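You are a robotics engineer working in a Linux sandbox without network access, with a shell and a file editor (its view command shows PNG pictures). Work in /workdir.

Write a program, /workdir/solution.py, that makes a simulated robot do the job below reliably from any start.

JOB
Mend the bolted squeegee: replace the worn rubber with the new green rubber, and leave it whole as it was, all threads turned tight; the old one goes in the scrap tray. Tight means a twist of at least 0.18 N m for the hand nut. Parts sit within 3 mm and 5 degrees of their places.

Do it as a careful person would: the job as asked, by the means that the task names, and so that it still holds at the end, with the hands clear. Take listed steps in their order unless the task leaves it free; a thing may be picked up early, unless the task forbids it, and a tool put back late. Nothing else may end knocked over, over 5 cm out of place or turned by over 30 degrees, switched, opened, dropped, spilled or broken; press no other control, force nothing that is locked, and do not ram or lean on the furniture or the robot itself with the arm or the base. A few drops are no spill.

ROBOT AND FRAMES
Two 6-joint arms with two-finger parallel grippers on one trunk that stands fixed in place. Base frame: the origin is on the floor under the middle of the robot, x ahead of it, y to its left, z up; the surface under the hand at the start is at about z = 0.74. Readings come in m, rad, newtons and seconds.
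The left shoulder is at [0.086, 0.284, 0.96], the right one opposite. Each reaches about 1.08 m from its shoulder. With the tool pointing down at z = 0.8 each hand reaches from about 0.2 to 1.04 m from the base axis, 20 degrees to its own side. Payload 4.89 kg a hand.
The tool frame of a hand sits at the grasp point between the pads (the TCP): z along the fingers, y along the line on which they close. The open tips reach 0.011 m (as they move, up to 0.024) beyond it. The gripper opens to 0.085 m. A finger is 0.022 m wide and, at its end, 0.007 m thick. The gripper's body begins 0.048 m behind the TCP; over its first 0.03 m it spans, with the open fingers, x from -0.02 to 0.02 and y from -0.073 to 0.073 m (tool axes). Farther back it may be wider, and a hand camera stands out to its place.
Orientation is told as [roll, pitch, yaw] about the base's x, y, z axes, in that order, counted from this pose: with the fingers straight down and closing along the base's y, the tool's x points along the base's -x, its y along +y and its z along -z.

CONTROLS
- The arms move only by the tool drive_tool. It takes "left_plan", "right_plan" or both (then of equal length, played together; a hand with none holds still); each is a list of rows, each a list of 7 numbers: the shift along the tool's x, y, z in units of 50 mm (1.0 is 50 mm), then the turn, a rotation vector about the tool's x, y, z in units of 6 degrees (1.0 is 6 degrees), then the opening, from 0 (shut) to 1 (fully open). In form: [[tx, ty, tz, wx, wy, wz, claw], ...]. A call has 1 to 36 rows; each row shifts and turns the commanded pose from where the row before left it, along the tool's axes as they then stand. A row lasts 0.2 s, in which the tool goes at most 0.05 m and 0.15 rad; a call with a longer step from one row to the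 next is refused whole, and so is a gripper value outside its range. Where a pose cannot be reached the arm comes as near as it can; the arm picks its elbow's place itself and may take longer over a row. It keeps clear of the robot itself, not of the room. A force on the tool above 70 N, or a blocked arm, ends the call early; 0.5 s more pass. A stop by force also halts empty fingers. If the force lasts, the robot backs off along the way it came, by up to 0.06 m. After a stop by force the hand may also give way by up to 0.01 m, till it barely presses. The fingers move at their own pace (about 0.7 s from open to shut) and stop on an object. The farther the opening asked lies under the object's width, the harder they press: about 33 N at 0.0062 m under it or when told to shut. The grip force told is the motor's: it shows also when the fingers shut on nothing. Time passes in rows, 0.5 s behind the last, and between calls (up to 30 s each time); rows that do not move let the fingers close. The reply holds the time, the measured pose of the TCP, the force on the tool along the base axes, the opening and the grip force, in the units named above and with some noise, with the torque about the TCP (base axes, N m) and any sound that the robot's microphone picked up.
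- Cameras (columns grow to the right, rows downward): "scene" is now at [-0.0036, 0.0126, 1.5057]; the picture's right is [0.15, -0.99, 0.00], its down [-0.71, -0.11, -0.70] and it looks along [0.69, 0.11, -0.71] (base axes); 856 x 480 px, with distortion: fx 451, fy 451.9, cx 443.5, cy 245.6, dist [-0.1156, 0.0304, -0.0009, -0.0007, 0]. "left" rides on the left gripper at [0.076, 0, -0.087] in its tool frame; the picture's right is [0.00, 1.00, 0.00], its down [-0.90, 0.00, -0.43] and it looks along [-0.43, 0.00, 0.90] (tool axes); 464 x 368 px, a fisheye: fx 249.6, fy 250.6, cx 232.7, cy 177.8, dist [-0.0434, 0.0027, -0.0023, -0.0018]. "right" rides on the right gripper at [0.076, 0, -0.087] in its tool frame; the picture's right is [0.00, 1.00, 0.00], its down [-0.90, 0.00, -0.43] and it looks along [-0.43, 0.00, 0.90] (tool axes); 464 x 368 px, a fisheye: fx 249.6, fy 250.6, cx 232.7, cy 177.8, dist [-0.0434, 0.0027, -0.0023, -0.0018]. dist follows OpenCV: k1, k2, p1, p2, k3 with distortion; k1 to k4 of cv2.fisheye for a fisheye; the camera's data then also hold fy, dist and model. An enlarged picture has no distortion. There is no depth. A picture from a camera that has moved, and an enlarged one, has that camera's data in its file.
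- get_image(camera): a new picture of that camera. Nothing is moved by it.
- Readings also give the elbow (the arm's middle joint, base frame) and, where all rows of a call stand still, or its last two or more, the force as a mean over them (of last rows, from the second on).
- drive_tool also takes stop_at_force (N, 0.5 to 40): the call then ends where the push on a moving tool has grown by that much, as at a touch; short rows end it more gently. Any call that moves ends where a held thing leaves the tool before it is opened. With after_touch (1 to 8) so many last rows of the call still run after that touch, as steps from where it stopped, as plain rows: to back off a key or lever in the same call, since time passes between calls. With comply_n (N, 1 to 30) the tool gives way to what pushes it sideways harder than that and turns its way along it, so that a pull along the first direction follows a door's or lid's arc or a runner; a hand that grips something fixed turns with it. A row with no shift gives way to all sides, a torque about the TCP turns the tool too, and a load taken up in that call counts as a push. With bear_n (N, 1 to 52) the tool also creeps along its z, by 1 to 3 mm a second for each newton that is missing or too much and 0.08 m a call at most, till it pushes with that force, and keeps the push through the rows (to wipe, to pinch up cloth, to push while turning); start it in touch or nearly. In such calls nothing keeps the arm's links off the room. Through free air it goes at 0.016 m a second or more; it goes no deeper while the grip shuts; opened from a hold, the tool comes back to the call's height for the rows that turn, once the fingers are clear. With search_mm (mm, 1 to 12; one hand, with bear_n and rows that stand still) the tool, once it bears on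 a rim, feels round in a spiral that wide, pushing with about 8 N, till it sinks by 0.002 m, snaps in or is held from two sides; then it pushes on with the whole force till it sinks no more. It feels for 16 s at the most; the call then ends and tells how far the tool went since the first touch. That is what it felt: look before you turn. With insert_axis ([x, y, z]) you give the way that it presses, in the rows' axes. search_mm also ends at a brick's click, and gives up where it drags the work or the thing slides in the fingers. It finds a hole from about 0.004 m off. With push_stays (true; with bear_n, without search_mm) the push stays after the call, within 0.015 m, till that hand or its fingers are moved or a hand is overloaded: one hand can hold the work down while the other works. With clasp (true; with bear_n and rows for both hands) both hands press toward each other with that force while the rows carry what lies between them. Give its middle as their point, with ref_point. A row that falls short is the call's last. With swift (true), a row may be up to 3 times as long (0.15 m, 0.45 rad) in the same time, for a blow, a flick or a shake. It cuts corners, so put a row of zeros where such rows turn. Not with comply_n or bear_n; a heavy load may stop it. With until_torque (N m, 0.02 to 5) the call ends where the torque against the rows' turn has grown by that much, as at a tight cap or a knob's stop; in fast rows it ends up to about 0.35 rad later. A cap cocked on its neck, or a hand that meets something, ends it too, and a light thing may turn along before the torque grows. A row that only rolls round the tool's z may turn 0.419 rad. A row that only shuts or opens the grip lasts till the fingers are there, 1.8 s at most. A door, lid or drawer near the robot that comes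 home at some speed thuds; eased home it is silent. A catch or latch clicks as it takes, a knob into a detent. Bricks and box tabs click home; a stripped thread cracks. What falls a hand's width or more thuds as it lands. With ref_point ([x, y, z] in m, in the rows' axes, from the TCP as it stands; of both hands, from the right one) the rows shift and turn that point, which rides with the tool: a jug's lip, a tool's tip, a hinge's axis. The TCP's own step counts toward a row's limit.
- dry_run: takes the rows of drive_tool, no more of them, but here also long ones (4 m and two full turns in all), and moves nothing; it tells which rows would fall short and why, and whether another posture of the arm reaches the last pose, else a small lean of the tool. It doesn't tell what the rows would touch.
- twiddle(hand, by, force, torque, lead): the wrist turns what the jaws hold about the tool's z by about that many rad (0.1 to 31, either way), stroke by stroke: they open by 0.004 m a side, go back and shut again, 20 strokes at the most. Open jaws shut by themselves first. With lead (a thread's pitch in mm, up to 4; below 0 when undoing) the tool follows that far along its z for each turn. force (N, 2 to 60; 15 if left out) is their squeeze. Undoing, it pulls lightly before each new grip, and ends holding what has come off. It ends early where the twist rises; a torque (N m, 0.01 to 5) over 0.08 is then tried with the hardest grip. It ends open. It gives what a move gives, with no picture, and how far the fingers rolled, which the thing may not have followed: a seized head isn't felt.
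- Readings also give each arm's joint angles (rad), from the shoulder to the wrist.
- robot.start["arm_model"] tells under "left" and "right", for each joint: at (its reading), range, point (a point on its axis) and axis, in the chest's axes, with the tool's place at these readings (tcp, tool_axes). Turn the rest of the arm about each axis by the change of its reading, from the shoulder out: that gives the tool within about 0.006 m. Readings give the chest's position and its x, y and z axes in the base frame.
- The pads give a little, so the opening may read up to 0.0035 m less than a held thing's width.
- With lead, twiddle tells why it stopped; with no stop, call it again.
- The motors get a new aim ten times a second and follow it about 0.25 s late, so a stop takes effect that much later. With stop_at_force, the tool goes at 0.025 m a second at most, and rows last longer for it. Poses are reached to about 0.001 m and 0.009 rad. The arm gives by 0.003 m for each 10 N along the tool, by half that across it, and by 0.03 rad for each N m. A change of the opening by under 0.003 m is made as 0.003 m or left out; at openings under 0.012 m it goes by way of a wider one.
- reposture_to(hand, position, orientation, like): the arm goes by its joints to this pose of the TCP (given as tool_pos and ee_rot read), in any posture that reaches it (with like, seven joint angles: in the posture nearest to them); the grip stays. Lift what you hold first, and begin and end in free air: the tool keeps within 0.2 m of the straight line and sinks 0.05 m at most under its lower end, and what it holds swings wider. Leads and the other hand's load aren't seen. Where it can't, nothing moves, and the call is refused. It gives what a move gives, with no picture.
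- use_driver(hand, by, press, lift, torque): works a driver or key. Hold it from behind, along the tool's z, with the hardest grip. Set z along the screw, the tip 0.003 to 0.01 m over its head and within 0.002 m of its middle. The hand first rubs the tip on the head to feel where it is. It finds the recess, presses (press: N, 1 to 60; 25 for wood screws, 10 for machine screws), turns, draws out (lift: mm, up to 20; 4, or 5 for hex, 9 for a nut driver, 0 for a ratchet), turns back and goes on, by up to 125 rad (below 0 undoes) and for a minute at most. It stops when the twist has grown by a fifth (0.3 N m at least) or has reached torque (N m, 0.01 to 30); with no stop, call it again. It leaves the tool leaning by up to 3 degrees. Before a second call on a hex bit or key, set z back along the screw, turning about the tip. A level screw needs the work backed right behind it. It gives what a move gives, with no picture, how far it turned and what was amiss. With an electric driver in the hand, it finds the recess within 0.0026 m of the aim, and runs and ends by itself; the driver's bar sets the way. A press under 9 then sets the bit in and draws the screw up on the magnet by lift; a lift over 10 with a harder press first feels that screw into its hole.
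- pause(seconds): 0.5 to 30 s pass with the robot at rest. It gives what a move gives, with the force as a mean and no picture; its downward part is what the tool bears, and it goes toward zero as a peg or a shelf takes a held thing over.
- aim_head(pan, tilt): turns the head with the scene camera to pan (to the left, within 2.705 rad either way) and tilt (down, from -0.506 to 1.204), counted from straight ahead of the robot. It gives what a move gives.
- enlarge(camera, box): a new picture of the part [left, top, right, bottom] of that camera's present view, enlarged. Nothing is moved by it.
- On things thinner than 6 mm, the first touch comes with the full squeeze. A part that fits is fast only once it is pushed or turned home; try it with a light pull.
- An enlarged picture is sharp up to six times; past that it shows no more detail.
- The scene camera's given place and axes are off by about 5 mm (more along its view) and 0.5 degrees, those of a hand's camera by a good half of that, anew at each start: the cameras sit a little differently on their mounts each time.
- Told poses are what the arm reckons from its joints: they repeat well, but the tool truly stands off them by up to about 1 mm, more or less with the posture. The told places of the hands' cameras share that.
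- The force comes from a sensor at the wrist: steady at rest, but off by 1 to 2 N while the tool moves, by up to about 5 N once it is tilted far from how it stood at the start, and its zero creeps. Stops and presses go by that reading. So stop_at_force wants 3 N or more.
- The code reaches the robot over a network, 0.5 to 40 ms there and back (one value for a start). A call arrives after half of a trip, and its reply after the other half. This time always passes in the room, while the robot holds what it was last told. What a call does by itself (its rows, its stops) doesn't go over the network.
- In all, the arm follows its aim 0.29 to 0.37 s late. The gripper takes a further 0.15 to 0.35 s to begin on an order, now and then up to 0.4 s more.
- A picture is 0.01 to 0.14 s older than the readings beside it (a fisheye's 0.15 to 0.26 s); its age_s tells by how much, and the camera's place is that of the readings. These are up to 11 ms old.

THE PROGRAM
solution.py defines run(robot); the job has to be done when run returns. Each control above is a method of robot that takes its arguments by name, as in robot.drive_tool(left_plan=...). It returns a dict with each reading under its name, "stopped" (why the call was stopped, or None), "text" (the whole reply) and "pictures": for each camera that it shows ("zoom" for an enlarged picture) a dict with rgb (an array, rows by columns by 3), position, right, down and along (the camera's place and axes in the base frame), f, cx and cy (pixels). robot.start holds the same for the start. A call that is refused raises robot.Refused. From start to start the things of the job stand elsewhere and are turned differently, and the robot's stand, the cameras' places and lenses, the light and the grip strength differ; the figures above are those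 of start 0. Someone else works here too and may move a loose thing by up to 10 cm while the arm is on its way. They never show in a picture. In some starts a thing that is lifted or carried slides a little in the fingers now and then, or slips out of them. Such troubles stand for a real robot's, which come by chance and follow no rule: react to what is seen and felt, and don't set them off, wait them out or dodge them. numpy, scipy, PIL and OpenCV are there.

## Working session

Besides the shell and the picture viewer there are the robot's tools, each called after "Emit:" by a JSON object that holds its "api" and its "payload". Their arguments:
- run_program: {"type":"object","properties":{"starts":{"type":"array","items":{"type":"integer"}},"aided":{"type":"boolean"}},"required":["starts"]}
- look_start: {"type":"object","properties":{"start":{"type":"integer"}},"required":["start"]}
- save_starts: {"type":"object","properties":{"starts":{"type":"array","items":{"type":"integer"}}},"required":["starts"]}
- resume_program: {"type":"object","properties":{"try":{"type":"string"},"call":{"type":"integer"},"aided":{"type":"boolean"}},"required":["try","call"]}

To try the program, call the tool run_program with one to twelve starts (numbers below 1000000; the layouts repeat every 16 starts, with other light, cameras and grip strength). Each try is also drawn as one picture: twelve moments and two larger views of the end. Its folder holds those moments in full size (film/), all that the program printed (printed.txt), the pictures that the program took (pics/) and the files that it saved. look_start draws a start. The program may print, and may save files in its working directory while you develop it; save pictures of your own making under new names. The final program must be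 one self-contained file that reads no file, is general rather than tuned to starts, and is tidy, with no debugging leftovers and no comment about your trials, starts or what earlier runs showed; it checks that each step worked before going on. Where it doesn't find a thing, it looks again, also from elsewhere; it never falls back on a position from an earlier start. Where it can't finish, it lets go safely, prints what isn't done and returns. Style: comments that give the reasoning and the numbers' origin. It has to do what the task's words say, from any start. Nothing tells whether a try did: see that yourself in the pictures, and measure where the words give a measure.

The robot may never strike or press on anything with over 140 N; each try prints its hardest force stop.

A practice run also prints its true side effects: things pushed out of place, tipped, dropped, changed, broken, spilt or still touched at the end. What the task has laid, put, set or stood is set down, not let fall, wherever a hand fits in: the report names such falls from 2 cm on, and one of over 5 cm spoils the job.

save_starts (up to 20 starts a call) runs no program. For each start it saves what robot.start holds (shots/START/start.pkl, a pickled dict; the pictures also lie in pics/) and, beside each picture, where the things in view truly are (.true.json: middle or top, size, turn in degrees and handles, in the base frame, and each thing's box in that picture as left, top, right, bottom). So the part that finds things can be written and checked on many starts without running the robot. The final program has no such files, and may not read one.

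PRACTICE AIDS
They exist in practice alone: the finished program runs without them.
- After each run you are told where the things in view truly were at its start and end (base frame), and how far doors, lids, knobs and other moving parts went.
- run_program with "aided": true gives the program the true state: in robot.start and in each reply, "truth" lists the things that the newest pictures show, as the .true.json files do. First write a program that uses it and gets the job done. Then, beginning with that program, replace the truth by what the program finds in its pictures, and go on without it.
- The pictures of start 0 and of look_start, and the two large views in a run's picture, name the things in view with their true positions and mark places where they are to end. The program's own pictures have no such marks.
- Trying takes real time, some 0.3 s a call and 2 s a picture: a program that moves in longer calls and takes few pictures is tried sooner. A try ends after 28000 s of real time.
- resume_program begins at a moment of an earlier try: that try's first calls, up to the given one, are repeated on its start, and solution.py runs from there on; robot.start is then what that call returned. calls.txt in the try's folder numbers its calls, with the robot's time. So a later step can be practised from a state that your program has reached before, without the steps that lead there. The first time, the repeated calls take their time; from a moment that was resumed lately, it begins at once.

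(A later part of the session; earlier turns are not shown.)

```bash
cd /workdir && cat src/a_head.py src/b_shapes.py
```

```text
"""Mend the bolted squeegee.

Nuts off, clamp bar off, worn rubber into the scrap tray, green rubber on, bar on,
nuts on and tight.  The left hand does the work on the squeegee.  The tray lies
beyond its reach, so the right hand takes the worn rubber over from the table.

Every part is found by its colour and then measured by fitting its edges to the
hand camera's picture.  Lengths are in metres, angles in radians, and a pose is a
4 x 4 matrix in the base frame.
"""
import math
from collections import namedtuple

import cv2
import numpy as np
from numpy.linalg import inv, norm
from scipy.spatial.transform import Rotation

MM = 0.001
UP = np.array([0.0, 0.0, 1.0])


class GiveUp(Exception):
    """The job cannot go on."""


class Lost(Exception):
    """The part is not in the fingers, or not as it should be: it has to be taken anew."""


# ---------------------------------------------------------------------------
# Poses
# ---------------------------------------------------------------------------

def pose_of(position=(0, 0, 0), axes=None):
    pose = np.eye(4)
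    pose[:3, 3] = position
    if axes is not None:
        pose[:3, :3] = axes
    return pose


def turn(vector):
    return Rotation.from_rotvec(vector).as_matrix()


def turn_of(axes):
    return Rotation.from_matrix(axes).as_rotvec()


def level(position, yaw):
    return pose_of(position, turn(yaw * UP))


def nudged(pose, step):
    """The pose after a shift (step[:3]) and a turn (step[3:]) in its own axes."""
    return pose @ pose_of(step[:3], turn(step[3:]))


def shifted(pose, shift):
    return pose_of(pose[:3, 3] + shift, pose[:3, :3])


def at_height(pose, z):
    return shifted(pose, (z - pose[2, 3]) * UP)


def carried(pose, points):
    return np.asarray(points) @ pose[:3, :3].T + pose[:3, 3]


def yaw_of(pose):
    return math.atan2(pose[1, 0], pose[0, 0])


def tilt_of(pose):
    return math.acos(min(1.0, abs(pose[2, 2])))


def wrap(angle):
    return (angle + math.pi) % (2 * math.pi) - math.pi


def unit(vectors):
    return vectors / np.maximum(norm(vectors, axis=-1, keepdims=True), 1e-12)


def ramp(values, low, high):
    return np.clip((values - low) / (high - low), 0, 1).astype(np.float32)


# ---------------------------------------------------------------------------
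# Shapes
#
# A part is a list of upright prisms in its own frame: x along its length, y toward
# the squeegee's handle, z up from its underside.  Sizes (mm) were measured in close
# pictures of the parts.
# ---------------------------------------------------------------------------

# points, normals: the outline and its outward normals; sides: which edge a point is on;
# rounding: radius of the top and bottom edges; box: its bounds, to tell what it hides.
Prism = namedtuple("Prism", "points normals sides bottom top rounding colour box")


def block(x, y, z, colour, rounding=0.0, corner=1.5):
    """A box; the outline leaves out so much of each side at its corners."""
    points, normals, sides = [], [], []
    spans, margin = (x, y), rounding + corner
    for side, (axis, end) in enumerate(((0, 0), (0, 1), (1, 0), (1, 1))):
        low, high = spans[1 - axis]
        for along in np.linspace(low + margin, high - margin, 60 if axis else 16):
            points.append((along, spans[1][end]) if axis else (spans[0][end], along))
            normals.append(np.eye(2)[axis] * (2 * end - 1))
            sides.append(side)
    return Prism(np.array(points) * MM, np.array(normals), np.array(sides), z[0] * MM, z[1] * MM,
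                 rounding * MM, colour, np.array([x, y, z]).T * MM)


def disc(centre, radius, z, colour, lobe=0.0, count=60):
    """A round prism; with lobe, its radius swells and shrinks five times round."""
    angle = np.arange(count) * 2 * math.pi / count
    out = np.column_stack([np.cos(angle), np.sin(angle)])
    points = out * (radius + lobe * np.cos(5 * angle))[:, None]
    tangents = np.roll(points, -1, axis=0) - np.roll(points, 1, axis=0)
    box = [[centre[0] - radius - lobe, centre[1] - radius - lobe, z[0]],
           [centre[0] + radius + lobe, centre[1] + radius + lobe, z[1]]]
    return Prism((points + centre) * MM, unit(tangents[:, ::-1] * [1, -1]), np.arange(count) * 4 // count,
                 z[0] * MM, z[1] * MM, 0.0, colour, np.array(box) * MM)


def hole(centre, radius, z):
    """The upper rim of a hole."""
    rim = disc(centre, radius, (z, z), "hole", count=24)
    return rim._replace(normals=-rim.normals, box=None)


STUDS = (-75.0, 0.0, 75.0)
STUD_TOP = 36 * MM
LENGTH = (-110, 110)
HANDLE = [block((-109.6, 109.6), (38.4, 73.6), (0, 21.2), "blue", rounding=3),
          block((-109.6, 109.6), (-17, 37.4), (0, 7), "grey")]
HANDLE[1].box[1, 1] = 42 * MM  # the plate hides the foot of the blue grip
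BAR = [block(LENGTH, (-12, 12), (0, 10), "grey")] + [hole((x, 0), 3.6, 10) for x in STUDS]
STANDING_BAR = [block(LENGTH, (-5, 5), (0, 24), "grey")]  # the same on its narrow side
GREEN = [block(LENGTH, (-25, 25), (0, 8), "green")] + [hole((x, 11), 3.6, 8) for x in STUDS]
WORN = [block(LENGTH, (-22.5, 25), (0, 8), "brown")] + [hole((x, 11), 3.6, 8) for x in STUDS]
NUT = [disc((0, 0), 12.7, (4, 15.6), "dark", lobe=1.0), hole((0, 0), 3.05, 16.2)]
NUT[0].box[0, 2] = 0         # the knob stands on a narrower collar
TRAY = [block((-133, 133), (-54, 54), (0, 30), "red", corner=12)]
# The green rubber lies on a wooden board, 250 x 120, that looks like the table; with 25 mm to spare all round.
SPARES_BOARD = np.array([[-150, -85, 0], [150, 85, 21]]) * MM

# The colour of a wall seen at a slant, by the colour of the top.  The glossy grip turns grey
# there; the walls of the steel and the nuts mirror the table, so that only their top edge shows.
WALLS = {"blue": "cool", "green": "green", "brown": "brown", "red": "red"}


def finger_reach(gap):
    """How far the tips reach beyond the TCP: they swing on links 57 mm long."""
    return -0.0328 + math.sqrt(0.057 ** 2 - (gap / 2 - 0.006) ** 2)


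def gripper_boxes(gap):
    """Boxes in the tool frame that cover the fingers, their links and the body."""
    half, tip = gap / 2, finger_reach(gap)
    boxes = [np.array([[-0.02, -0.075, -0.12], [0.02, 0.075, -0.054]])]
    for side in ([1, 1, 1], [1, -1, 1]):
        for corners in ([[-0.011, half, tip - 0.04], [0.011, half + 0.01, tip]],
                        [[-0.012, half, -0.06], [0.012, half + 0.035, tip - 0.037]],
                        [[-0.019, 0.4 * half + 0.005, -0.06], [0.019, half + 0.01, tip - 0.052]]):
            boxes.append(np.sort(np.multiply(corners, side), axis=0))
    return boxes
```

```bash
cd /workdir && cat src/c_vision.py
```

```text
# ---------------------------------------------------------------------------
# Seeing
# ---------------------------------------------------------------------------

def behind(box, eye, points, grow):
    """Which of the points the box, grown by so much, hides from the eye (slab test)."""
    rays = points - eye
    rays = np.where(np.abs(rays) < 1e-9, 1e-9, rays)
    low, high = (box[0] - grow - eye) / rays, (box[1] + grow - eye) / rays
    enter, leave = np.minimum(low, high).max(axis=1), np.maximum(low, high).min(axis=1)
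    return (enter < leave) & (enter < 1) & (leave > 0)


def sample(image, pixels):
    pixels = pixels.astype(np.float32)
    return cv2.remap(image, pixels[..., 0], pixels[..., 1], cv2.INTER_LINEAR, borderMode=cv2.BORDER_REPLICATE)


class View:
    """One picture with its camera, and maps of how much each pixel looks like each colour."""

    def __init__(self, picture, mount_error=None):
        self.lens = picture
        self.told = pose_of(picture["position"], np.array([picture[k] for k in ("right", "down", "along")]).T)
        self.told[:3, :3] = turn(turn_of(self.told[:3, :3]))
        self.pose = self.told if mount_error is None else self.told @ mount_error
        self.tool = None   # pose of the hand that carries the camera
        self.gripper = []  # (pose, box) of that hand's fingers and body
        self.screens = []  # the same of all that may stand in the way
        self.rgb = cv2.GaussianBlur(picture["rgb"].astype(np.float32), (0, 0), 0.6)

        # Log colour ratios, counted from those of the wooden top, do not change with light,
        # shadow or colour cast.  As (red/green, blue/green) they are about: handle (-0.5, 0.8),
        # new rubber (-1.0, -0.2), tray (0.9, 0.2), steel and nuts (-0.2, 0.3), old rubber (0.1, -0.1).
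        log = np.log(self.rgb + 6)
        a, b, light = log[..., 0] - log[..., 1], log[..., 2] - log[..., 1], log[..., 1]
        wood = (a > 0) & (a < 0.3) & (b > -0.5) & (b < -0.18) & (light > 3.5)
        if wood.any():
            a, b, light = a - np.median(a[wood]), b - np.median(b[wood]), light - np.median(light[wood])
        blue, green, red = ramp(b, 0.38, 0.6), ramp(-a - 2 * b, 0.15, 0.55), ramp(a, 0.3, 0.7)
        cool = ramp(b - a, 0.12, 0.36) * (1 - green)
        wood = 1 - ramp(np.hypot(a, b), 0.08, 0.16)
        # The tray's blurred outline, red mixed with wood, looks brown for 3 px.  The old rubber has a band of
        # paint stains, up to 25 px wide, between its brown top and its brown edge; the red ones are under 15 px.
        tray = cv2.morphologyEx(ramp(a, 0.3, 0.5), cv2.MORPH_OPEN, np.ones((15, 15)))
        outline = cv2.dilate(tray, np.ones((7, 7)))
        brown = ramp(a - b, 0.06, 0.17) * (1 - red) * (1 - outline)
        stained = cv2.morphologyEx(brown, cv2.MORPH_CLOSE, np.ones((25, 25)))
        stained = np.maximum(stained, cv2.dilate(stained, np.ones((9, 9))) * outline)
        brown = np.maximum(brown, stained * (1 - wood) * (1 - tray))
        self.maps = {"blue": blue, "green": green, "red": red, "cool": cool, "grey": cool * (1 - blue), "wood": wood,
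                     "dark": cool * (1 - blue) * ramp(-light, 0.05, 0.4), "brown": brown}
        # A fisheye's picture is black outside its circle.
        lit = cv2.morphologyEx((picture["rgb"].max(axis=2) > 3).astype(np.uint8), cv2.MORPH_CLOSE, np.ones((5, 5)))
        self.lit = cv2.erode(lit, np.ones((7, 7)), borderValue=0) > 0

    def project(self, points, pose=None):
        local = carried(inv(self.pose if pose is None else pose), points)
        depth = np.maximum(local[..., 2], 1e-4)
        x, y = local[..., 0] / depth, local[..., 1] / depth
        lens, r2 = self.lens, np.minimum(x * x + y * y, 1e4) + 1e-12
        k = lens.get("dist")
        if lens.get("model") == "fisheye":
            t = np.arctan(np.sqrt(r2))
            scale = t * (1 + k[0] * t ** 2 + k[1] * t ** 4 + k[2] * t ** 6 + k[3] * t ** 8) / np.sqrt(r2)
            x, y = x * scale, y * scale
        elif k is not None:
            scale = 1 + k[0] * r2 + k[1] * r2 ** 2 + k[4] * r2 ** 3
            x, y = (x * scale + 2 * k[2] * x * y + k[3] * (r2 + 2 * x * x),
                    y * scale + k[2] * (r2 + 2 * y * y) + 2 * k[3] * x * y)
        pixels = np.stack([lens["cx"] + lens["f"] * x, lens["cy"] + lens.get("fy", lens["f"]) * y], axis=-1)
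        return np.clip(pixels, -1e4, 1e4)

    def shows(self, points):
        """Which of the points lie in the picture with nothing known in front of them."""
        column, row = np.round(self.project(points)).astype(int).T
        seen = self.lit[np.clip(row, 0, len(self.lit) - 1), np.clip(column, 0, self.lit.shape[1] - 1)]
        for pose, box in self.screens:
            into = inv(pose)
            seen &= ~behind(box, carried(into, self.pose[:3, 3]), carried(into, points), 1.5 * MM)
        return seen

    def plan(self, colour, centre, span, cell):
        """A colour map laid flat on the level through centre: (values, what is seen, places)."""
        steps = np.arange(-round(span / cell), round(span / cell) + 1) * cell
        places = np.stack([*np.meshgrid(steps, steps), np.zeros((len(steps),) * 2)], axis=-1) + centre
        seen = self.shows(places.reshape(-1, 3)).reshape(places.shape[:2]).astype(np.float32)
        return sample(self.maps[colour], self.project(places)) * seen, seen, places


def find(view, prism, near, span):
    """Rough places of a prism near a point of its underside's level: [(score, pose)], best first.

    A box of its size is slid and turned over the flat colour map.  The score is the
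    share of the box in that colour, less what spills over into a 10 mm rim round it."""
    size, middle = prism.box[1] - prism.box[0], prism.box.mean(axis=0)
    small = size[0] < 0.05
    cell = 1.5 * MM if small else 3 * MM
    height = middle[2] if small else prism.top - prism.rounding
    values, seen, places = view.plan(prism.colour, near + height * UP, span + size[0] / 2, cell)
    inner = [int(s / cell) // 2 * 2 + 1 for s in size[:2] * (0.8 if small else 1)]
    outer = [int((s + 0.02) / cell) // 2 * 2 + 1 for s in size[:2]]
    shape, centre = values.shape, (len(values) - 1) / 2
    best, best_yaw = np.full(shape, -1.0), np.zeros(shape)
    for degrees in ([0] if small else range(0, 180, 3)):
        spin = cv2.getRotationMatrix2D((centre, centre), degrees, 1)
        colour, known = cv2.warpAffine(values, spin, shape), cv2.warpAffine(seen, spin, shape)
        inside = cv2.blur(colour, inner)
        rim = (cv2.blur(colour, outer) * np.prod(outer) - inside * np.prod(inner)) / (np.prod(outer) - np.prod(inner))
        score = inside - 0.5 * (cv2.blur(known, inner) - inside) - rim
        score = cv2.warpAffine(score, spin, shape, flags=cv2.WARP_INVERSE_MAP | cv2.INTER_LINEAR)
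        best_yaw[score > best] = math.radians(degrees)
        best = np.maximum(best, score)
    best[norm(places[..., :2] - near[:2], axis=-1) > span] = -1
    found = []
    while len(found) < 5 and best.max() > 0.2:
        peak = np.unravel_index(best.argmax(), shape)
        found.append((best[peak], level(places[peak] - height * UP, best_yaw[peak]) @ pose_of(-middle * [1, 1, 0])))
        best[norm(places - places[peak], axis=-1) < size[0] * (0.8 if small else 0.25)] = -1
    return found


# points: in the part's frame; pixels, normals: in the picture, the normals outward;
# names: which edge each point is on; feet: whether at the foot of a wall;
# rim: whether on the outline of the part's colour; outer: whether on its silhouette.
Edges = namedtuple("Edges", "points pixels normals names feet rim outer")


def edges(view, shape, pose):
    """The edges of a part that a view should show."""
    eye = carried(inv(pose), view.pose[:3, 3])
    found = []
    for index, prism in enumerate(shape):
        flat = np.column_stack([prism.points, np.zeros(len(prism.points))])
        normal = np.column_stack([prism.normals, np.zeros(len(flat))])
        tangent, r = np.cross(UP, normal), prism.rounding
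        # A wall that faces the eye shows its foot, and its top edge unless that is rounded.
        facing = (np.sum(normal * (eye - flat), axis=1) > 0) & (prism.top > prism.bottom)
        coloured = facing & (prism.colour in WALLS)
        for foot, keep, rim in ((False, ~facing | (r == 0), ~coloured), (True, facing, coloured)):
            core = flat - r * normal + (prism.bottom + r if foot else prism.top - r) * UP
            out = unit(np.cross(tangent, eye - core))
            found.append([a[keep] for a in (core + r * out, tangent, out, index * 8 + foot * 4 + prism.sides,
                                            np.full(len(flat), foot), rim & (index == 0), (facing == foot) & (index == 0))])
    points, along, outward, names, feet, rim, outer = map(np.concatenate, zip(*found))
    seen = view.shows(carried(pose, points))
    for index, prism in enumerate(shape):
        if prism.box is not None:
            seen &= (names // 8 == index) | ~behind(prism.box, eye, points, -max(0.3 * MM, 0.3 * prism.rounding))
    pixels = view.project(carried(pose, points))
    normals = unit(view.project(carried(pose, points + 0.1 * MM * along)) - pixels)[:, ::-1] * [1, -1]
    normals *= np.sign(np.sum(normals * (view.project(carried(pose, points + 0.1 * MM * outward)) - pixels), axis=1))[:, None]
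    return Edges(*(a[seen] for a in (points, pixels, normals, names, feet, rim, outer)))


def edge_offsets(view, shown, reach, colour=None):
    """How far along its normal each edge point is really seen (px), and how clearly (0 to 1).

    With a colour it is where that colour ends; without, the sharpest change of any kind."""
    if not len(shown.points):
        return np.zeros(0), np.zeros(0)
    half = 5 if colour else 1  # half-pixel steps on either side that are compared
    steps = np.arange(-round(2 * reach) - half, round(2 * reach) + half + 1) * 0.5
    pixels = shown.pixels[:, None] + steps[:, None] * shown.normals[:, None]
    if colour:
        line = np.where(shown.feet[:, None], sample(view.maps[WALLS.get(colour, colour)], pixels), sample(view.maps[colour], pixels))
    else:
        line = sample(view.rgb, pixels)
    count, offsets = len(steps) - 2 * half, steps[half + 1:-half - 1]
    change = sum(line[:, i:i + count] - line[:, 2 * half - i:2 * half - i + count] for i in range(half)) / half
    # Grain is 2 to 4 grey levels a pixel, so a change of 20 levels is a sure edge.
    change = change / 0.6 * shown.rim[:, None] if colour else norm(change, axis=-1) / 20
    before, here, after = change[:, :-2], change[:, 1:-1], change[:, 2:]
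    peaks = np.where((here >= before) & (here > after), here, 0)
    pick = np.arange(len(pixels)), (peaks * np.exp(-0.5 * (offsets / (0.8 * reach)) ** 2)).argmax(axis=1)
    between = 0.25 * (before - after)[pick] / np.minimum((before - 2 * here + after)[pick], -1e-6)
    return offsets[pick[1]] + np.clip(between, -0.25, 0.25), ramp(peaks[pick], 0.25, 1)


def agreement(views, shape, pose):
    """How much of a part's outline the pictures show where it should be (the worse of its ends and
    its long sides; none if its top has the wrong colour), and whether both were in view.

    A wall may melt into the background or into the part's top, by shadow or by what it
    mirrors, so the better of the silhouette and the top's outline counts."""
    prism, found, total, inside = shape[0], np.zeros((2, 2)), np.zeros((2, 2)), []
    top = np.column_stack([prism.points - 7 * MM * prism.normals, np.full(len(prism.points), prism.top)])
    for view in views:
        shown = edges(view, shape, pose)
        (wide, coloured), (close, sharp) = edge_offsets(view, shown, 3.0, prism.colour), edge_offsets(view, shown, 2.0)
        hits = ((coloured > 0.3) & (np.abs(wide) < 1.5)) | ((sharp > 0.3) & (np.abs(close) < 1))
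        for way, outline in enumerate((shown.outer, shown.outer if prism.rounding else shown.names < 4)):
            kinds = shown.names[outline] // 2 % 2
            found[way] += np.bincount(kinds, hits[outline], 2)
            total[way] += np.bincount(kinds, minlength=2)
        points = carried(pose, top)
        inside.extend(sample(view.maps[prism.colour], view.project(points)[None])[0][view.shows(points)])
    if total.max(axis=1).min() < 10 or len(inside) < 5 or np.mean(inside) < 0.3:
        return 0.0, False
    return np.where(total >= 6, found / np.maximum(total, 1), 1).min(axis=1).max(), total[0].min() >= 6


# share, whole: see agreement(); mount: the correction of the camera's pose.
Fit = namedtuple("Fit", "pose share whole mount")


def fit(views, shape, guess, freedom, reach, mount_freedom=np.zeros(6)):
    """Move a part from a guess, by about its freedom at most, till its edges lie on the pictures'.

    The colour's outline, which cannot be mistaken, is matched first, from reach pixels
    away (0 leaves that out).  Then all edges are matched to the brightness, which is sharper."""
    scale = np.concatenate([freedom, mount_freedom])
    free, state, cameras = np.flatnonzero(scale), np.zeros(12), [view.pose for view in views]
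    colour = shape[0].colour
    stages = [(max(4.0, share * reach), colour) for share in (1, 0.6, 0.3) if reach]
    for distance, by in stages + [(2.5, None), (2.0, None)]:
        matches, weights = [], []
        for view in views:
            shown = edges(view, shape, nudged(guess, state[:6]))
            offsets, clear = edge_offsets(view, shown, distance, by)
            matches.append((shown.points, shown.pixels + offsets[:, None] * shown.normals, shown.normals))
            # Points on one edge share their errors: a whole edge is worth about 8 of them.
            weights.extend(clear * np.minimum(1, 8 / np.bincount(shown.names, minlength=1)[shown.names]))

        def misses(trial):
            pose = nudged(guess, trial[:6])
            return np.concatenate([np.sum((view.project(carried(pose, points), nudged(camera, trial[6:])) - seen) * normals, axis=1)
                                   for view, camera, (points, seen, normals) in zip(views, cameras, matches)])

        miss, step = misses(state), np.zeros(len(free))
        slopes = np.column_stack([(misses(state + 1e-3 * scale[i] * np.eye(12)[i]) - miss) / 1e-3 for i in free])
        # Least squares with Cauchy weights of shrinking width; a good point is off by about half a pixel.
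        for width in np.geomspace(distance, max(0.5, distance / 8), 6):
            weight = np.array(weights) / (1 + ((miss + slopes @ step) / width) ** 2) / 0.5 ** 2
            step = -np.linalg.solve(slopes.T @ (slopes * weight[:, None]) + np.eye(len(free)),
                                    slopes.T @ (weight * miss) + state[free] / scale[free])
        state[free] += step * scale[free]
        for view, camera in zip(views, cameras):
            view.pose = nudged(camera, state[6:])
    pose = nudged(guess, state[:6])
    result = Fit(pose, *agreement(views, shape, pose), nudged(np.eye(4), state[6:]))
    for view, camera in zip(views, cameras):
        view.pose = camera
    return result


def likeliest(views, shape, poses):
    """The pose at which the most of a part's edges lie on edges of the pictures."""
    def score(pose):
        marks = [edge_offsets(view, edges(view, shape, pose), 2.0) for view in views]
        return sum(np.sum(clear * np.exp(-offsets ** 2) - 0.3) for offsets, clear in marks)
    return max(poses, key=score)
```

```bash
cd /workdir && cat src/d_hand.py src/z_debug.py
```

```text
# ---------------------------------------------------------------------------
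# Moving
# ---------------------------------------------------------------------------

DOWN = np.diag([-1.0, 1.0, -1.0])  # the tool's axes at zero roll, pitch and yaw
OPEN = 0.085
WRIST_RANGE = 2.9                  # the last joint stops at 3.05 rad either way


def corners(box):
    return np.array([[x, y, z] for x in box[:, 0] for y in box[:, 1] for z in box[:, 2]])


def apart(first, second, box):
    """How far a box's corners lie apart in two poses, at most."""
    return norm(carried(first, corners(box)) - carried(second, corners(box)), axis=1).max()


def uprighted(tool, share=1.0):
    """The tool's pose with a share of its tilt, and 27 degrees at most: any more, and the wrist nears the table."""
    excess = tilt_of(tool) - min(0.47, share * tilt_of(tool))
    return pose_of(tool[:3, 3], turn(excess * unit(np.cross(tool[:3, 2], -UP))) @ tool[:3, :3])


class Hand:
    """One arm.  It keeps the commanded pose itself, since rows count from there."""

    def __init__(self, robot, side):
        self.robot, self.side, self.sign = robot, side, 1 if side == "left" else -1
        self.read(robot.start)
        self.aim, self.opening = self.pose, min(self.gap, OPEN)
        self.mount = inv(self.pose) @ View(robot.start["pictures"][side]).told
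        self.mount_error = None
        self.load = None   # the part in the fingers
        self.grasp = None  # its pose in the tool frame
        self.width = None  # the gap at which the fingers shut on it

    def read(self, reply):
        side = self.side
        self.pose = pose_of(reply[side + "_tool_pos"], Rotation.from_euler("xyz", reply[side + "_ee_rot"]).as_matrix() @ DOWN)
        self.gap = reply[side + "_finger_gap"]
        self.force = np.array(reply.get(side + "_mean force", reply[side + "_force"]))
        self.twist = reply[side + "_torque"][2]  # positive where a clockwise turn is resisted
        self.reply = reply

    # The arm model gives: first axis at (0.06, +-0.42), shoulder at z 0.96, upper arm and
    # forearm 0.817 together, wrist offsets 0.127 sideways and 0.1 outward, 0.242 on to the TCP.

    def arm_plane(self, pose):
        """The heading of the arm's plane, and how far its two long links have to stretch."""
        wrist = carried(pose, [0, 0, -0.242]) - [0.06, 0.42 * self.sign, 0.96]
        heading = math.atan2(wrist[1], wrist[0]) + self.sign * math.asin(0.127 / max(norm(wrist[:2]), 0.127))
        outward = np.array([math.cos(heading), math.sin(heading), 0])
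        wrist -= 0.1 * unit(np.cross(pose[:3, 2], np.cross(UP, outward)))
        return heading, math.hypot(wrist @ outward, wrist[2])

    def wrist(self, pose):
        """The angle of the last joint at a pose, counted like a yaw."""
        return wrap(yaw_of(pose) + math.pi - self.arm_plane(pose)[0])

    def with_wrist(self, pose, angle):
        return nudged(pose, [0, 0, 0, 0, 0, self.wrist(pose) - angle])

    def reaches(self, pose):
        return self.arm_plane(pose)[1] < 0.809  # the elbow keeps a little bend

    def leaned(self, pose, headroom=0.01, axis=None):
        """The pose, leaned outward about the TCP just enough to be reached, and so much higher too."""
        heading = self.arm_plane(pose)[0]
        sideways = np.array([math.sin(heading), -math.cos(heading), 0])
        axis = sideways if axis is None else axis * np.sign(axis @ sideways)
        for lean in np.arange(0, 0.7, 0.01):
            tried = pose_of(pose[:3, 3], turn(lean * axis) @ pose[:3, :3])
            if self.reaches(shifted(tried, headroom * UP)):
                return tried
        raise GiveUp(f"the {self.side} hand cannot reach {np.round(pose[:3, 3], 2)}")

    def drive(self, steps, **stops):
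        """Run (pose, opening) steps, one a row.  Tells whether they were stopped early."""
        stopped = False
        for first in range(0, len(steps), 36):
            rows = []
            for pose, self.opening in steps[first:first + 36]:
                step = inv(self.aim) @ pose
                rows.append([*map(float, step[:3, 3] / 0.05), *map(float, turn_of(step[:3, :3]) / math.radians(6)),
                             float(self.opening / OPEN)])
                self.aim = pose
            reply = self.robot.drive_tool(**{self.side + "_plan": rows}, **stops)
            self.read(reply)
            stopped = bool(reply["stopped"])
            if stopped:
                self.aim = self.pose
                break
        # The pads give by up to 3.5 mm, and a part that was taken askew settles a little.
        if self.load and (self.gap < 0.8 * self.width - 2 * MM or "left the tool" in (self.reply["stopped"] or "")):
            raise Lost(f"the {self.load.name} slipped out of the fingers")
        return stopped

    def line(self, start, end, pace, opening=None):
        """Steps along a straight line, pace metres a row, turning the way the wrist has room for."""
        opening = self.opening if opening is None else opening
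        spin = self.wrist(end) - self.wrist(start) + wrap(self.arm_plane(end)[0] - self.arm_plane(start)[0])
        rest = turn_of((turn(spin * UP) @ start[:3, :3]).T @ end[:3, :3])
        shift = end[:3, 3] - start[:3, 3]
        count = math.ceil(max(norm(shift) / pace, (abs(spin) + norm(rest)) / 0.13, 1))
        return [(pose_of(start[:3, 3] + t * shift, turn(t * spin * UP) @ start[:3, :3] @ turn(t * rest)), opening)
                for t in np.arange(1, count + 1) / count]

    def move(self, target, pace, opening=None, rest=0, **stops):
        """Go straight to a pose; rows of rest let the arm settle, and average the force."""
        steps = self.line(self.aim, target, pace, opening)
        return self.drive(steps + steps[-1:] * rest, **stops)

    def roll(self, angle, pace, opening, lead=0.0, start=None):
        """Steps that turn the tool clockwise about its axis and sink it by lead each turn."""
        count = math.ceil(max(abs(angle) / pace, 1))
        start = self.aim if start is None else start
        return [(nudged(start, [0, 0, lead * a / (2 * math.pi), 0, 0, a]), opening)
                for a in angle * np.arange(1, count + 1) / count]

    def grip(self, opening):
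        self.drive([(self.aim, opening)])

    def close_gently(self, idle):
        """Shut 4 mm at a time, by 24 mm at most.  Tells whether that caught something.

        Tilted fingers dive as they close, so the hand gives way to any push over 6 N, by about
        as much as it bends the arm (0.2 mm for each N)."""
        for _ in range(6):
            push = self.force - idle
            eased = shifted(self.aim, push * 0.2 * MM * (norm(push) > 6))
            self.drive([(eased, self.opening), (eased, max(0.0, self.opening - 4 * MM))])
            LOG("  close", round(self.opening * 1000), round(self.gap * 1000, 1), self.force - idle)
            if self.gap > self.opening + 3.5 * MM:
                # 7 mm more give the full squeeze, yet no deep dive should a wide part tip between the pads.
                self.grip(self.gap - 7 * MM if self.gap > 0.02 else 0.0)
                return True
        return False

    def overhang(self, pose):
        """How far the fingers, or what they hold, hang below the TCP at a pose."""
        lowest = min(carried(pose, corners(box))[:, 2].min() for box in gripper_boxes(0.04))
        if self.load:
            lowest = min(lowest, carried(pose @ self.grasp, corners(self.load.box))[:, 2].min())
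        return pose[2, 3] - lowest

    def hanging(self, pose, z):
        """The pose, raised or lowered till the lowest of the fingers and what they hold is at a level."""
        return at_height(pose, z + self.overhang(pose))

    def travel(self, target, clear, opening=None):
        """Up till everything is over the level clear, across, and straight down to the target."""
        pace = 0.02 if self.load else 0.04
        height = max(clear + max(self.overhang(self.aim), self.overhang(target)), target[2, 3])
        stopped = False
        if self.aim[2, 3] < height - 8 * MM:
            stopped = self.move(self.leaned(at_height(self.aim, height), 0), pace / 2)
        above = self.leaned(at_height(target, height), 0)
        stopped = stopped or self.move(above, pace, opening)
        stopped = stopped or self.move(target, max(3 * MM, (height - target[2, 3]) / 4), rest=2)
        if stopped:
            raise GiveUp(f"the {self.side} arm was stopped on its way: {self.reply['stopped']}")
        if norm(self.pose[:3, 3] - target[:3, 3]) > 2.5 * MM:
            self.aim = self.pose
            self.move(target, 0.01, rest=2)

    def home_in(self, target, arm):
        """Bring the reading itself to a pose, as judged so far from the TCP.  The joints move in steps
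        of about 1 mm and 0.4 degrees, so that half a step is as near as they come."""
        aim = target
        for _ in range(4):
            self.move(aim, 3 * MM, rest=1)
            shift, spin = target[:3, 3] - self.pose[:3, 3], wrap(yaw_of(target) - yaw_of(self.pose))
            if norm(shift[:2]) + abs(spin) * arm < 0.5 * MM:
                break
            aim = pose_of(aim[:3, 3] + 0.7 * shift, turn(0.7 * spin * UP) @ aim[:3, :3])

    def look(self):
        """A picture from the hand's camera, with the tool's pose as the picture tells it."""
        view = View(self.robot.get_image(camera=self.side)["pictures"][self.side], self.mount_error)
        view.tool = view.told @ inv(self.mount)
        view.screens = view.gripper = [(view.tool, box) for box in gripper_boxes(self.gap)]
        return view


np.set_printoptions(precision=2, suppress=True, linewidth=200)
_n = [0]
def LOG(*a):
    with open('debug.txt', 'a') as f: print(*a, file=f)
def DEBUG(job, views, part, found, held=None, was=None):
    _n[0] += 1
    P = found.pose
    txt = f"  fit{_n[0]} {part.name} n{len(views)} share {found.share:.2f} {'' if found.whole else 'NOEND'} {P[:3,3]*1000} yaw {math.degrees(yaw_of(P)):.2f} tilt {math.degrees(tilt_of(P)):.1f}"
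    if held is not None:
        D = inv(was) @ held
        txt += f" held {held[:3,3]*1000} change {D[:3,3]*1000} {np.degrees(turn_of(D[:3,:3]))}"
    LOG(txt)
    ims = []
    for v in views[-2:]:
        im = cv2.resize(np.ascontiguousarray(v.lens['rgb'][:, :, ::-1]), None, fx=2, fy=2, interpolation=cv2.INTER_CUBIC)
        px = edges(v, part.shape, P).pixels
        for q in px: cv2.circle(im, (int(round((q[0] + .5) * 32 - 8)), int(round((q[1] + .5) * 32 - 8))), 16, (0, 255, 255), -1, cv2.LINE_AA, 4)
        ims.append(im)
    cv2.imwrite(f"fit{_n[0]:03d}.jpg", np.hstack(ims))
```

```bash
cd /workdir && sed -n 1,400p src/e_job.py
```

```text
# ---------------------------------------------------------------------------
# The job
# ---------------------------------------------------------------------------

PITCH = 1 * MM       # of the M6 studs
NUT_OPENING = 0.036  # 5 mm of room on either side of a nut

# How far a fit may move a part: along its x, y, z, and about them.
LYING = np.array([0.01, 0.01, 0, 0, 0, 0.1])
LOOSE = np.array([0.02, 0.02, 0.02, 0.25, 0.25, 0.2])
HELD_STRIP = np.array([0.005, 0.0007, 0.004, 0.005, 0.08, 0.01])
HELD_NUT = np.array([0.003, 0.003, 0, 0, 0, 0.1])
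MOUNT = np.array([0.004] * 3 + [0.008] * 3)

# (height, roll) of a part that fell: on the table, on the rubber or the tray, on top of the studs, or leaning on them.
FALLEN = ((0, 0), (0.015, 0), (0.033, 0), (0.02, 0.9), (0.02, -0.9))


class Part:
    def __init__(self, name, shape, seat=(0, 0, 0)):
        self.name, self.shape, self.box = name, shape, shape[0].box
        self.is_nut, self.is_rubber = shape is NUT, shape is GREEN or shape is WORN
        squeeze = 0.96 if self.is_rubber else 1  # the grip narrows rubber by 2 mm
        self.held_shape = [prism._replace(points=prism.points * [1, squeeze]) for prism in shape]
        self.size = self.box[1] - self.box[0]
        self.seat = pose_of(np.multiply(seat, MM))  # its place on the squeegee
        self.half_turn = level(self.box.sum(axis=0) * [1, 1, 0], math.pi)  # about its middle
        self.pose = None


def lobe_turns(pose):
    """A nut's pose at all its turns: the lobes repeat every 72 degrees."""
    return [pose @ level([0, 0, 0], angle) for angle in np.radians(range(-36, 36, 8))]


def squared(grasp, by_edge=False):
    """A strip's pose in the tool frame as the flat pads force it: between them, and parallel to them."""
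    along, pads = unit(grasp[:3, 0] * [1, 0, 1]), np.array([0, np.sign(grasp[1, 2 if by_edge else 1]), 0])
    across = np.cross(pads, along) if by_edge else pads
    return pose_of(grasp[:3, 3] * [1, 0, 1], np.column_stack([along, across, np.cross(along, across)]))


class Job:
    def __init__(self, robot):
        self.robot = robot
        self.left, self.right = Hand(robot, "left"), Hand(robot, "right")
        self.table = 0.74  # as the task gives it, until it is felt
        self.squeegee, self.tray = Part("squeegee", HANDLE), Part("scrap tray", TRAY)
        self.worn, self.green = Part("worn rubber", WORN, (0, -11, 7)), Part("green rubber", GREEN, (0, -11, 7))
        self.bar = Part("clamp bar", BAR, (0, 0, 15))
        self.nuts = [Part(f"hand nut {n + 1}", NUT, (x, 0, 25)) for n, x in enumerate(STUDS)]
        self.parts = [self.squeegee, self.tray, self.worn, self.green, self.bar, *self.nuts]
        self.stack = [self.worn, self.bar, *self.nuts]  # what sits on the studs
        self.bare = self.places = None                  # map of the bare table

    @property
    def clear(self):
        """A level 5 mm over the highest thing that is passed: a nut on its stud."""
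        return self.table + 46 * MM

    def note(self, part, pose):
        part.pose = pose
        if part is self.squeegee:
            for rider in self.stack:
                rider.pose = pose @ rider.seat

    # -- finding things -----------------------------------------------------

    def park(self, hand):
        """Out to the side, where the hand hides nothing from the head camera."""
        hand.travel(pose_of([0.52, 0.52 * hand.sign, self.table + 0.25], DOWN), self.clear)

    def candidates(self, view, part, near, span):
        """Rough poses of a part in a view, best first."""
        view.screens = view.gripper
        poses = [pose for _, pose in find(view, part.shape[0], near, span)]
        if part.is_nut:
            others = [nut.pose[:2, 3] for nut in self.nuts if nut is not part]
            poses = [pose for pose in poses if min(norm(others - pose[:2, 3], axis=1)) > 0.015]
        if part is self.squeegee:
            # The blue grip looks the same from both sides; the plate lies where the wood is covered.
            plate = np.array([[x, y, 7] for x in range(-100, 101, 10) for y in (-10, 0, 10, 20)]) * MM
            poses = [min((pose, pose @ part.half_turn),
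                         key=lambda p: sample(view.maps["wood"], view.project(carried(p, plate))[None]).mean())
                     for pose in poses]
        elif part.pose is not None:
            poses = [max((pose, pose @ part.half_turn), key=lambda p: p[:3, 0] @ part.pose[:3, 0]) for pose in poses]
        return poses

    def survey(self, parts, near, span, choice=0):
        """Find parts with the head camera, turning the head for those that it does not see."""
        pan, tilt = self.robot.start["head pan, tilt"]
        missing = list(parts)
        for aside in (0, 0.35, -0.35):
            if aside or self.bare is not None:
                self.robot.aim_head(pan=pan + aside, tilt=tilt)
            view = View(self.robot.get_image(camera="scene")["pictures"]["scene"])
            if self.bare is None:
                wood, _, self.places = view.plan("wood", near, span, 0.01)
                self.bare = cv2.medianBlur((wood > 0.5).astype(np.uint8), 3)
            for part in list(missing):
                poses = self.candidates(view, part, near, span)
                if poses:
                    self.note(part, poses[choice % len(poses)])
                    missing.remove(part)
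            if not missing:
                return
        raise GiveUp("cannot find the " + " or the ".join(part.name for part in missing))

    def measure(self, views, part, guess, freedom, reach=14.0, mount_freedom=np.zeros(6)):
        """Fit a part to views, leaving out what the other parts hide."""
        known = part.pose
        if part is self.squeegee:
            self.note(part, guess)
        for view in views:
            view.screens = view.gripper + [(other.pose, other.box) for other in self.parts
                                           if other.name not in (part.name, self.tray.name) and other.pose is not None]
        self.note(part, known)
        found = fit(views, part.shape, guess, freedom, reach, mount_freedom)
        if part.is_nut:
            found = fit(views, part.shape, likeliest(views, part.shape, lobe_turns(found.pose)), freedom, 5.0)
        DEBUG(self, views, part, found)
        return found

    def sunken(self, part, pose):
        """Whether a part would lie in the table, or cut into the squeegee's plate, which looks much like the bar."""
        x, y, z = carried(inv(self.squeegee.pose) @ pose, corners(part.box * [0, 1, 1])).T
        (_, front, _), (end, back, top) = HANDLE[1].box
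        in_plate = (np.abs(x) < end) & (front < y) & (y < back) & (z < top - 4 * MM)
        return pose[2, 3] < self.table - 4 * MM or in_plate.any() and not part.is_rubber

    def recognise(self, hand, views, part, freedom, misses, reach=14.0):
        """Measure a part where it is thought to be, or else wherever the last view shows it best.

        A true fit mostly shows over 0.8 of the outline, a false one under 0.3.  Deep shadow can hide a
        whole side, so the more often a part was missed, the less of it has to show."""
        enough = max(0.35, 0.6 - 0.05 * misses)

        def measured(guesses):
            fits = [self.measure(views, part, guess, freedom, reach, MOUNT * (hand.mount_error is None)) for guess in guesses]
            return [found.pose for found in fits
                    if found.share > enough and found.whole and not (freedom[2] and self.sunken(part, found.pose))]

        poses = measured([part.pose])
        if not poses or freedom[2] and apart(poses[0], part.pose, part.box) > 8 * MM and not part.is_nut:
            for height, roll in FALLEN if freedom[2] else FALLEN[:1]:
                if not roll or not (poses or part.is_nut):
                    near = at_height(part.pose, self.table + height)
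                    guesses = [near] * bool(freedom[2]) + self.candidates(views[-1], part, near[:3, 3], 0.16)[:2]
                    poses += measured([nudged(guess, [0, 0, 0, roll, 0, 0]) for guess in guesses])
        if poses:
            self.note(part, likeliest(views, part.shape, poses))
        return bool(poses)

    def bar_stands(self, hand, views, near):
        """Whether the bar stands on its narrow side, as it may after a fall onto the studs; if so, note its pose."""
        standing = Part(self.bar.name, STANDING_BAR)
        standing.pose = near
        found = self.recognise(hand, views, standing, LOOSE, 0, 30.0) and standing.pose[2, 2] > 0.95
        if found:
            self.bar.pose = nudged(standing.pose, [0, 5 * MM, 12 * MM, math.pi / 2, 0, 0])
        return found

    def search(self, hand, part, attempt, last_seen):
        """A part is not where it was: look from higher up, from the other side, and with the head."""
        print(f"Looking for the {part.name}.")
        near = np.array([*last_seen[:2, 3], self.table])
        if attempt >= 2:
            if not hand.load:
                self.park(hand)
            return self.survey([part], near, 0.12 + 0.02 * attempt, attempt - 2)
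        above = pose_of(near + (0.1 if hand.load else 0.18) * UP, DOWN)
        hand.travel(hand.leaned(hand.with_wrist(above, -1.2 * attempt)), self.clear)
        poses = self.candidates(hand.look(), part, near, 0.2)
        if poses:
            self.note(part, poses[0])

    def sight(self, hand, part, vantage, opening=None):
        """Measure a part that lies level, from the tool pose vantage(), until it is where it was thought."""
        misses, last_seen = 0, part.pose
        for _ in range(10):
            before = part.pose
            hand.travel(vantage(), self.clear, opening)
            view = hand.look()
            if hand.load:
                hand.load.pose = view.tool @ hand.grasp
            if not self.recognise(hand, [view], part, LYING, misses):
                self.search(hand, part, misses, last_seen)
                misses += 1
            elif apart(before, part.pose, part.box) < 0.012:
                return view
        raise GiveUp(f"cannot make out the {part.name}")

    def over(self, hand, pose, height, spin=0.0, then=None):
        """The tool pose at a height over a part, closing across it: of the two ways round, the
        one that leaves the wrist more room, there and where the part is to go then."""
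        grips = [pose_of([0, 0, height], turn((spin + half) * UP) @ DOWN) for half in (0, math.pi)]
        places = [pose] if then is None else [pose, then]
        return pose @ min(grips, key=lambda grip: max(abs(hand.wrist(place @ grip)) for place in places)
                          + 0.2 * abs(hand.wrist(pose @ grip) - hand.wrist(hand.aim)))

    def inspect(self, hand, part, then=None):
        """Measure a loose part's whole pose, however it lies, from across it and from along it."""
        misses, last_seen = 0, part.pose
        for _ in range(10):
            flat, views = level(part.pose[:3, 3], yaw_of(part.pose)), []
            for height, spin in ((0.1, math.pi / 2), (0.075, 0)):
                hand.travel(hand.leaned(self.over(hand, flat, height, spin, None if spin else then)), self.clear, OPEN)
                views.append(hand.look())
            if not (self.recognise(hand, views, part, LOOSE, misses, 14.0 if part.is_nut else 30.0)
                    or part is self.bar and self.bar_stands(hand, views, flat)):
                self.search(hand, part, misses, last_seen)
                misses += 1
                continue
            if part.is_rubber:  # its holes tell which way round it lies
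                part.pose = likeliest(views, part.shape, [part.pose, part.pose @ part.half_turn])
            # The tilt is measured to about a millimetre over the part's width.
            if tilt_of(part.pose) < 2 * MM / part.size[1]:
                part.pose = level(part.pose[:3, 3], yaw_of(part.pose))
                if abs(part.pose[2, 3] - self.table) < 2.5 * MM:  # the table was felt, which is surer
                    part.pose = self.measure(views, part, at_height(part.pose, self.table), LYING, 0).pose
            if apart(flat, level([*part.pose[:2, 3], flat[2, 3]], yaw_of(part.pose)), part.box) < 0.04:
                return views
        raise GiveUp(f"cannot make out the {part.name}")

    def feel_table(self):
        """Touch the bare table with shut fingers: all heights count from there."""
        hand = self.left
        spot = self.free_spot(self.nuts[0], self.squeegee.pose[:3, 3], [hand])
        hand.travel(pose_of(spot[:3, 3] + 0.055 * UP, DOWN), self.clear, 0.0)
        if not hand.move(at_height(hand.aim, self.table - 0.005), 1.7 * MM, stop_at_force=3):
            raise GiveUp("cannot feel the table")
        self.table = hand.pose[2, 3] - finger_reach(0)
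        LOG("table", self.table, hand.force)
        for part in (self.squeegee, self.tray):
            self.note(part, at_height(part.pose, self.table))

    def calibrate(self, hand, part):
        """Learn how the camera really sits on the hand (it is told to about 3 mm only).

        Seen with the wrist turned four ways, a part that lies still agrees with itself
        only for the right mounting."""
        for enough in (0.7, 0.55, 0.4):
            self.sight(hand, part, lambda: hand.leaned(self.over(hand, part.pose, 0.12)), OPEN)
            middle, views, mounts = carried(part.pose, part.box.mean(axis=0) * [0, 0.5, 0]), [], []
            first = (hand.wrist(hand.aim) + 0.9 * math.pi) % (math.pi / 2) - 0.9 * math.pi
            for quarter in range(4):
                for height, aside in ((0.105, 0.02), (0.075, -0.02))[::1 if quarter % 2 else -1]:
                    tool = hand.with_wrist(pose_of(middle + height * UP, DOWN), min(first + quarter * math.pi / 2, WRIST_RANGE))
                    hand.move(hand.leaned(nudged(tool, [0, aside, 0, 0, 0, 0])), 0.03, rest=3)
                    views.append(hand.look())
                    mounts.append(inv(hand.pose) @ views[-1].told)
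            found = self.measure(views, part, part.pose, LYING, 20.0, MOUNT)
            if found.share > enough:
                hand.mount_error = found.mount if hand.mount_error is None else hand.mount_error @ found.mount
                hand.mount = pose_of(np.mean(mounts, axis=0)[:3, 3], Rotation.from_matrix(np.array(mounts)[:, :3, :3]).mean().as_matrix())
                LOG("mount", hand.mount[:3, 3] * 1000, hand.mount_error[:3, 3] * 1000, np.degrees(turn_of(hand.mount_error[:3, :3])))
                return self.note(part, found.pose)
        raise GiveUp(f"the {hand.side} camera's pictures do not agree")

    def blot(self, cells, pose, box):
        """Strike what a box covers from a map of the table."""
        outline = np.round((carried(pose, corners(box)) - self.places[0, 0])[:, :2] / 0.01).astype(np.int32)
        cv2.fillConvexPoly(cells, cv2.convexHull(outline), 0)

    def free_spot(self, part, near, hands):
        """The bare place nearest to a point where a part can lie, lengthwise along y, with room for the fingers."""
        free = self.bare.copy()
        for other in self.parts:
            if other is not part and other.pose is not None:
                for prism in other.shape:
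                    if prism.box is not None:
                        self.blot(free, other.pose, prism.box + [[-0.012], [0.012]])
        room = [int((part.size[0] + 0.06) / 0.02) * 2 + 1, int((part.size[1] + 0.08) / 0.02) * 2 + 1]
        spots = self.places[cv2.erode(free, np.ones(room), borderValue=0) > 0]
        for spot in spots[np.argsort(norm(spots - near, axis=1))]:
            if spot[0] < self.squeegee.pose[0, 3] + 0.03 and all(hand.reaches(pose_of(spot + [0.03, 0, 0.15], DOWN)) for hand in hands):
                return level([*spot[:2], self.table], -math.pi / 2)
        raise GiveUp(f"no room on the table for the {part.name}")

    # -- taking and setting down ----------------------------------------------

    def tcp_height(self, part):
        """The TCP's height over a part's underside when the tips hold it just clear of what it lies on."""
        return finger_reach(part.size[1]) + (3.5 if part.is_nut else 1.5) * MM

    def over_stud(self, nut, height):
        """The tool over a stud, turned so that the camera has the blue grip in full view beneath it."""
        hand = self.left
        tool = self.squeegee.pose @ nut.seat @ pose_of([0, 0, height], turn(-math.pi / 2 * UP) @ DOWN)
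        return hand.with_wrist(tool, np.clip(hand.wrist(tool), -WRIST_RANGE, WRIST_RANGE))

    def locate(self, hand, part, then=None):
        if part in self.stack:
            self.sight(hand, self.squeegee, lambda: hand.leaned(self.over(hand, part.pose, 0.075)), part.size[1] + 0.012)
        else:
            self.inspect(hand, part, then)

    def strip_grip(self, hand, part, then, along, by_edge):
        """The tool's pose and opening for a strip, so far along it: by its sides, or by its upper edge."""
        section, facing = part.box * [0, 1, 1] + [along, 0, 0], part.pose
        if by_edge:
            upper = np.sign(part.pose[2, 1])
            section[:, 1] = upper * (part.size[1] / 2 - np.array([0.016, 0]))
            facing = nudged(facing, [0, 0, 0, -upper * math.pi / 2, 0, 0])
        # A little less tilted than the strip, the tool has its upper finger well down over the edge.
        tool = uprighted(self.over(hand, facing, 0.0, then=then), 0.75)
        _, across, deep = carried(inv(tool) @ part.pose, corners(section)).T
        opening = np.ptp(across) + 0.012
        tool = nudged(tool, [tool[:3, 0] @ (carried(part.pose, section.mean(axis=0)) - tool[:3, 3]), across.mean(),
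                             deep.max() - self.tcp_height(part), 0, 0, 0])
        # With the tool tilted, the lower finger would reach the table first.
        tips = carried(tool, [[0, side * (opening / 2 + 7 * MM), finger_reach(opening)] for side in (-1, 1)])
        return nudged(tool, [0, 0, min(0.0, tips[:, 2].min() - self.table - MM), 0, 0, 0]), opening

    def pick(self, hand, part, then, attempt):
        """Take a part that has just been measured, and lift it clear.

        Where the fingers found no room before, a nut is taken from another direction, and a strip midway
        between two holes.  A strip that leans steeply on something is pinched by its upper edge."""
        askew, narrowest = tilt_of(part.pose) > 0.06, part.size[1] - 5 * MM
        if part.is_nut:
            tool, opening = pose_of(part.pose[:3, 3] + self.tcp_height(part) * UP, DOWN), part.size[1] + 0.012
            # Leaning to reach it, the jaws stay level only with the wrist at zero.
            wrist = hand.wrist(hand.aim) if hand.reaches(shifted(tool, 0.04 * UP)) else 0.0
            tool = hand.with_wrist(tool, wrist - math.copysign(0.6 * (attempt % 5), wrist))
        else:
            along = (0.0, 0.037, -0.037)[attempt % 4]
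            by_edge = abs(part.pose[2, 1]) > math.sin(0.6 if attempt % 3 else 0.8)
            tool, opening = self.strip_grip(hand, part, then, along, by_edge)
            askew = askew or along != 0
            if askew:
                narrowest = part.size[2] - 3 * MM
        tool = hand.leaned(tool, 0.04)
        start = nudged(tool, [0, 0, -0.05 if askew else -0.035, 0, 0, 0])
        if norm(start[:2, 3] - hand.aim[:2, 3]) > 0.01 or abs(hand.wrist(start) - hand.wrist(hand.aim)) > 0.2:
            hand.travel(start, self.clear + 0.015 * askew, opening)
        else:
            hand.move(start, 0.01, opening, rest=2)
        idle = hand.force
        hand.move(tool, 4 * MM, stop_at_force=5)
        if norm(hand.pose[:3, 3] - tool[:3, 3]) > 4 * MM:
            raise Lost(f"the fingers met something beside the {part.name}")
        if not askew:
            hand.grip(0.0)
        if askew and not hand.close_gently(idle) or not narrowest < hand.gap < part.size[1] + 3 * MM:
            raise Lost(f"the fingers did not close on the {part.name}")
        self.hold(hand, part)
        if part.is_nut:  # its height is known only while it stands on the table
            self.check_grasp(hand, hand.look())
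        taken_at = hand.aim
        self.lift(hand)
        LOG("  weight", part.name, round(idle[2] - hand.force[2], 2), "gap", hand.gap, "attempt", attempt)
        # No part weighs over 2 N, and the reading is good to about 1 N.
        if idle[2] - hand.force[2] > 4.5:
            hand.move(taken_at, 3 * MM, stop_at_force=10)
            self.let_go(hand)
            raise Lost(f"the {part.name} is caught on something")
        if askew:
            self.blot(self.bare, taken_at @ hand.grasp, part.box)  # something is in the way there
            self.put_aside(hand)
            raise Lost(f"the {part.name} was laid flat, to be taken squarely")
        if not part.is_nut:
            self.check_grasp(hand, hand.look())

    def hugs_tray(self, part):
        """Whether a strip lies flat so close to the tray that the open fingers would straddle its wall."""
        fingers = [[along, side * (part.size[1] / 2 + 0.016), 0] for along in (-0.05, 0.05) for side in (-1, 1)]
        inside = np.all(np.abs(carried(inv(self.tray.pose) @ part.pose, fingers)[:, :2]) < self.tray.box[1, :2], axis=1)
        return inside.any() and not inside.all() and carried(part.pose, corners(part.box))[:, 2].max() < self.table + 0.015

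    def drag(self, hand, part, attempt):
        """Slide a strip that leaves the fingers no room away from its nearest neighbour, with shut fingers
        pressed on its top: sideways on the table, else lengthwise; if that does nothing, the other way."""
        on_table = carried(part.pose, corners(part.box))[:, 2].min() < self.table + 5 * MM
        away = min(((part.pose - other.pose)[:3, 3] for other in self.parts
                    if not (other is part or other.is_nut or other in self.stack)), key=norm)
        way = unit(part.pose[:3, 1 if on_table else 0] * [1, 1, 0])
        way *= math.copysign(0.03 if on_table else 0.045, way @ away) * (-1 if attempt % 8 == 7 else 1)
        top = level(carried(part.pose, part.size[2] * UP), yaw_of(part.pose))
        tool = hand.leaned(self.over(hand, top, finger_reach(0)))
        hand.travel(shifted(tool, 0.025 * UP), self.clear + 0.015, 0.0)
        hand.move(shifted(tool, -8 * MM * UP), 1.5 * MM, stop_at_force=4)
        hand.move(shifted(hand.aim, -2.5 * MM * UP), 3 * MM)  # about 8 N, by the arm's give
        hand.move(shifted(hand.aim, way), 4 * MM, stop_at_force=15)
        raise Lost(f"the {part.name} was slid aside, to make room for the fingers")

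    def clear_groove(self, hand):
        """If the bar has fallen between the rubber and the grip, where no finger fits beside it,
        push it along by its end with shut fingers till 90 mm of it stand out."""
        x, y, _ = carried(inv(self.squeegee.pose) @ self.bar.pose, self.bar.box.mean(axis=0))
        if abs(x) < 0.075 and 0.018 < y < 0.036:
            # Half the bar, half a finger and 6 mm from its middle; mid-groove; 3.5 mm over the plate.
            tips = self.squeegee.pose @ pose_of([x - math.copysign(0.127, x), 0.026, 0.0105])
            tool = hand.leaned(self.over(hand, tips, finger_reach(0)), 0.04)
            hand.travel(shifted(tool, 0.04 * UP), self.clear + 0.015, 0.0)
            if not hand.move(tool, 3 * MM, stop_at_force=4):
                hand.move(shifted(tool, (math.copysign(0.096, x) - x) * tips[:3, 0]), 4 * MM, stop_at_force=15)
            raise Lost("the clamp bar was pushed out of the groove beside the grip")
```

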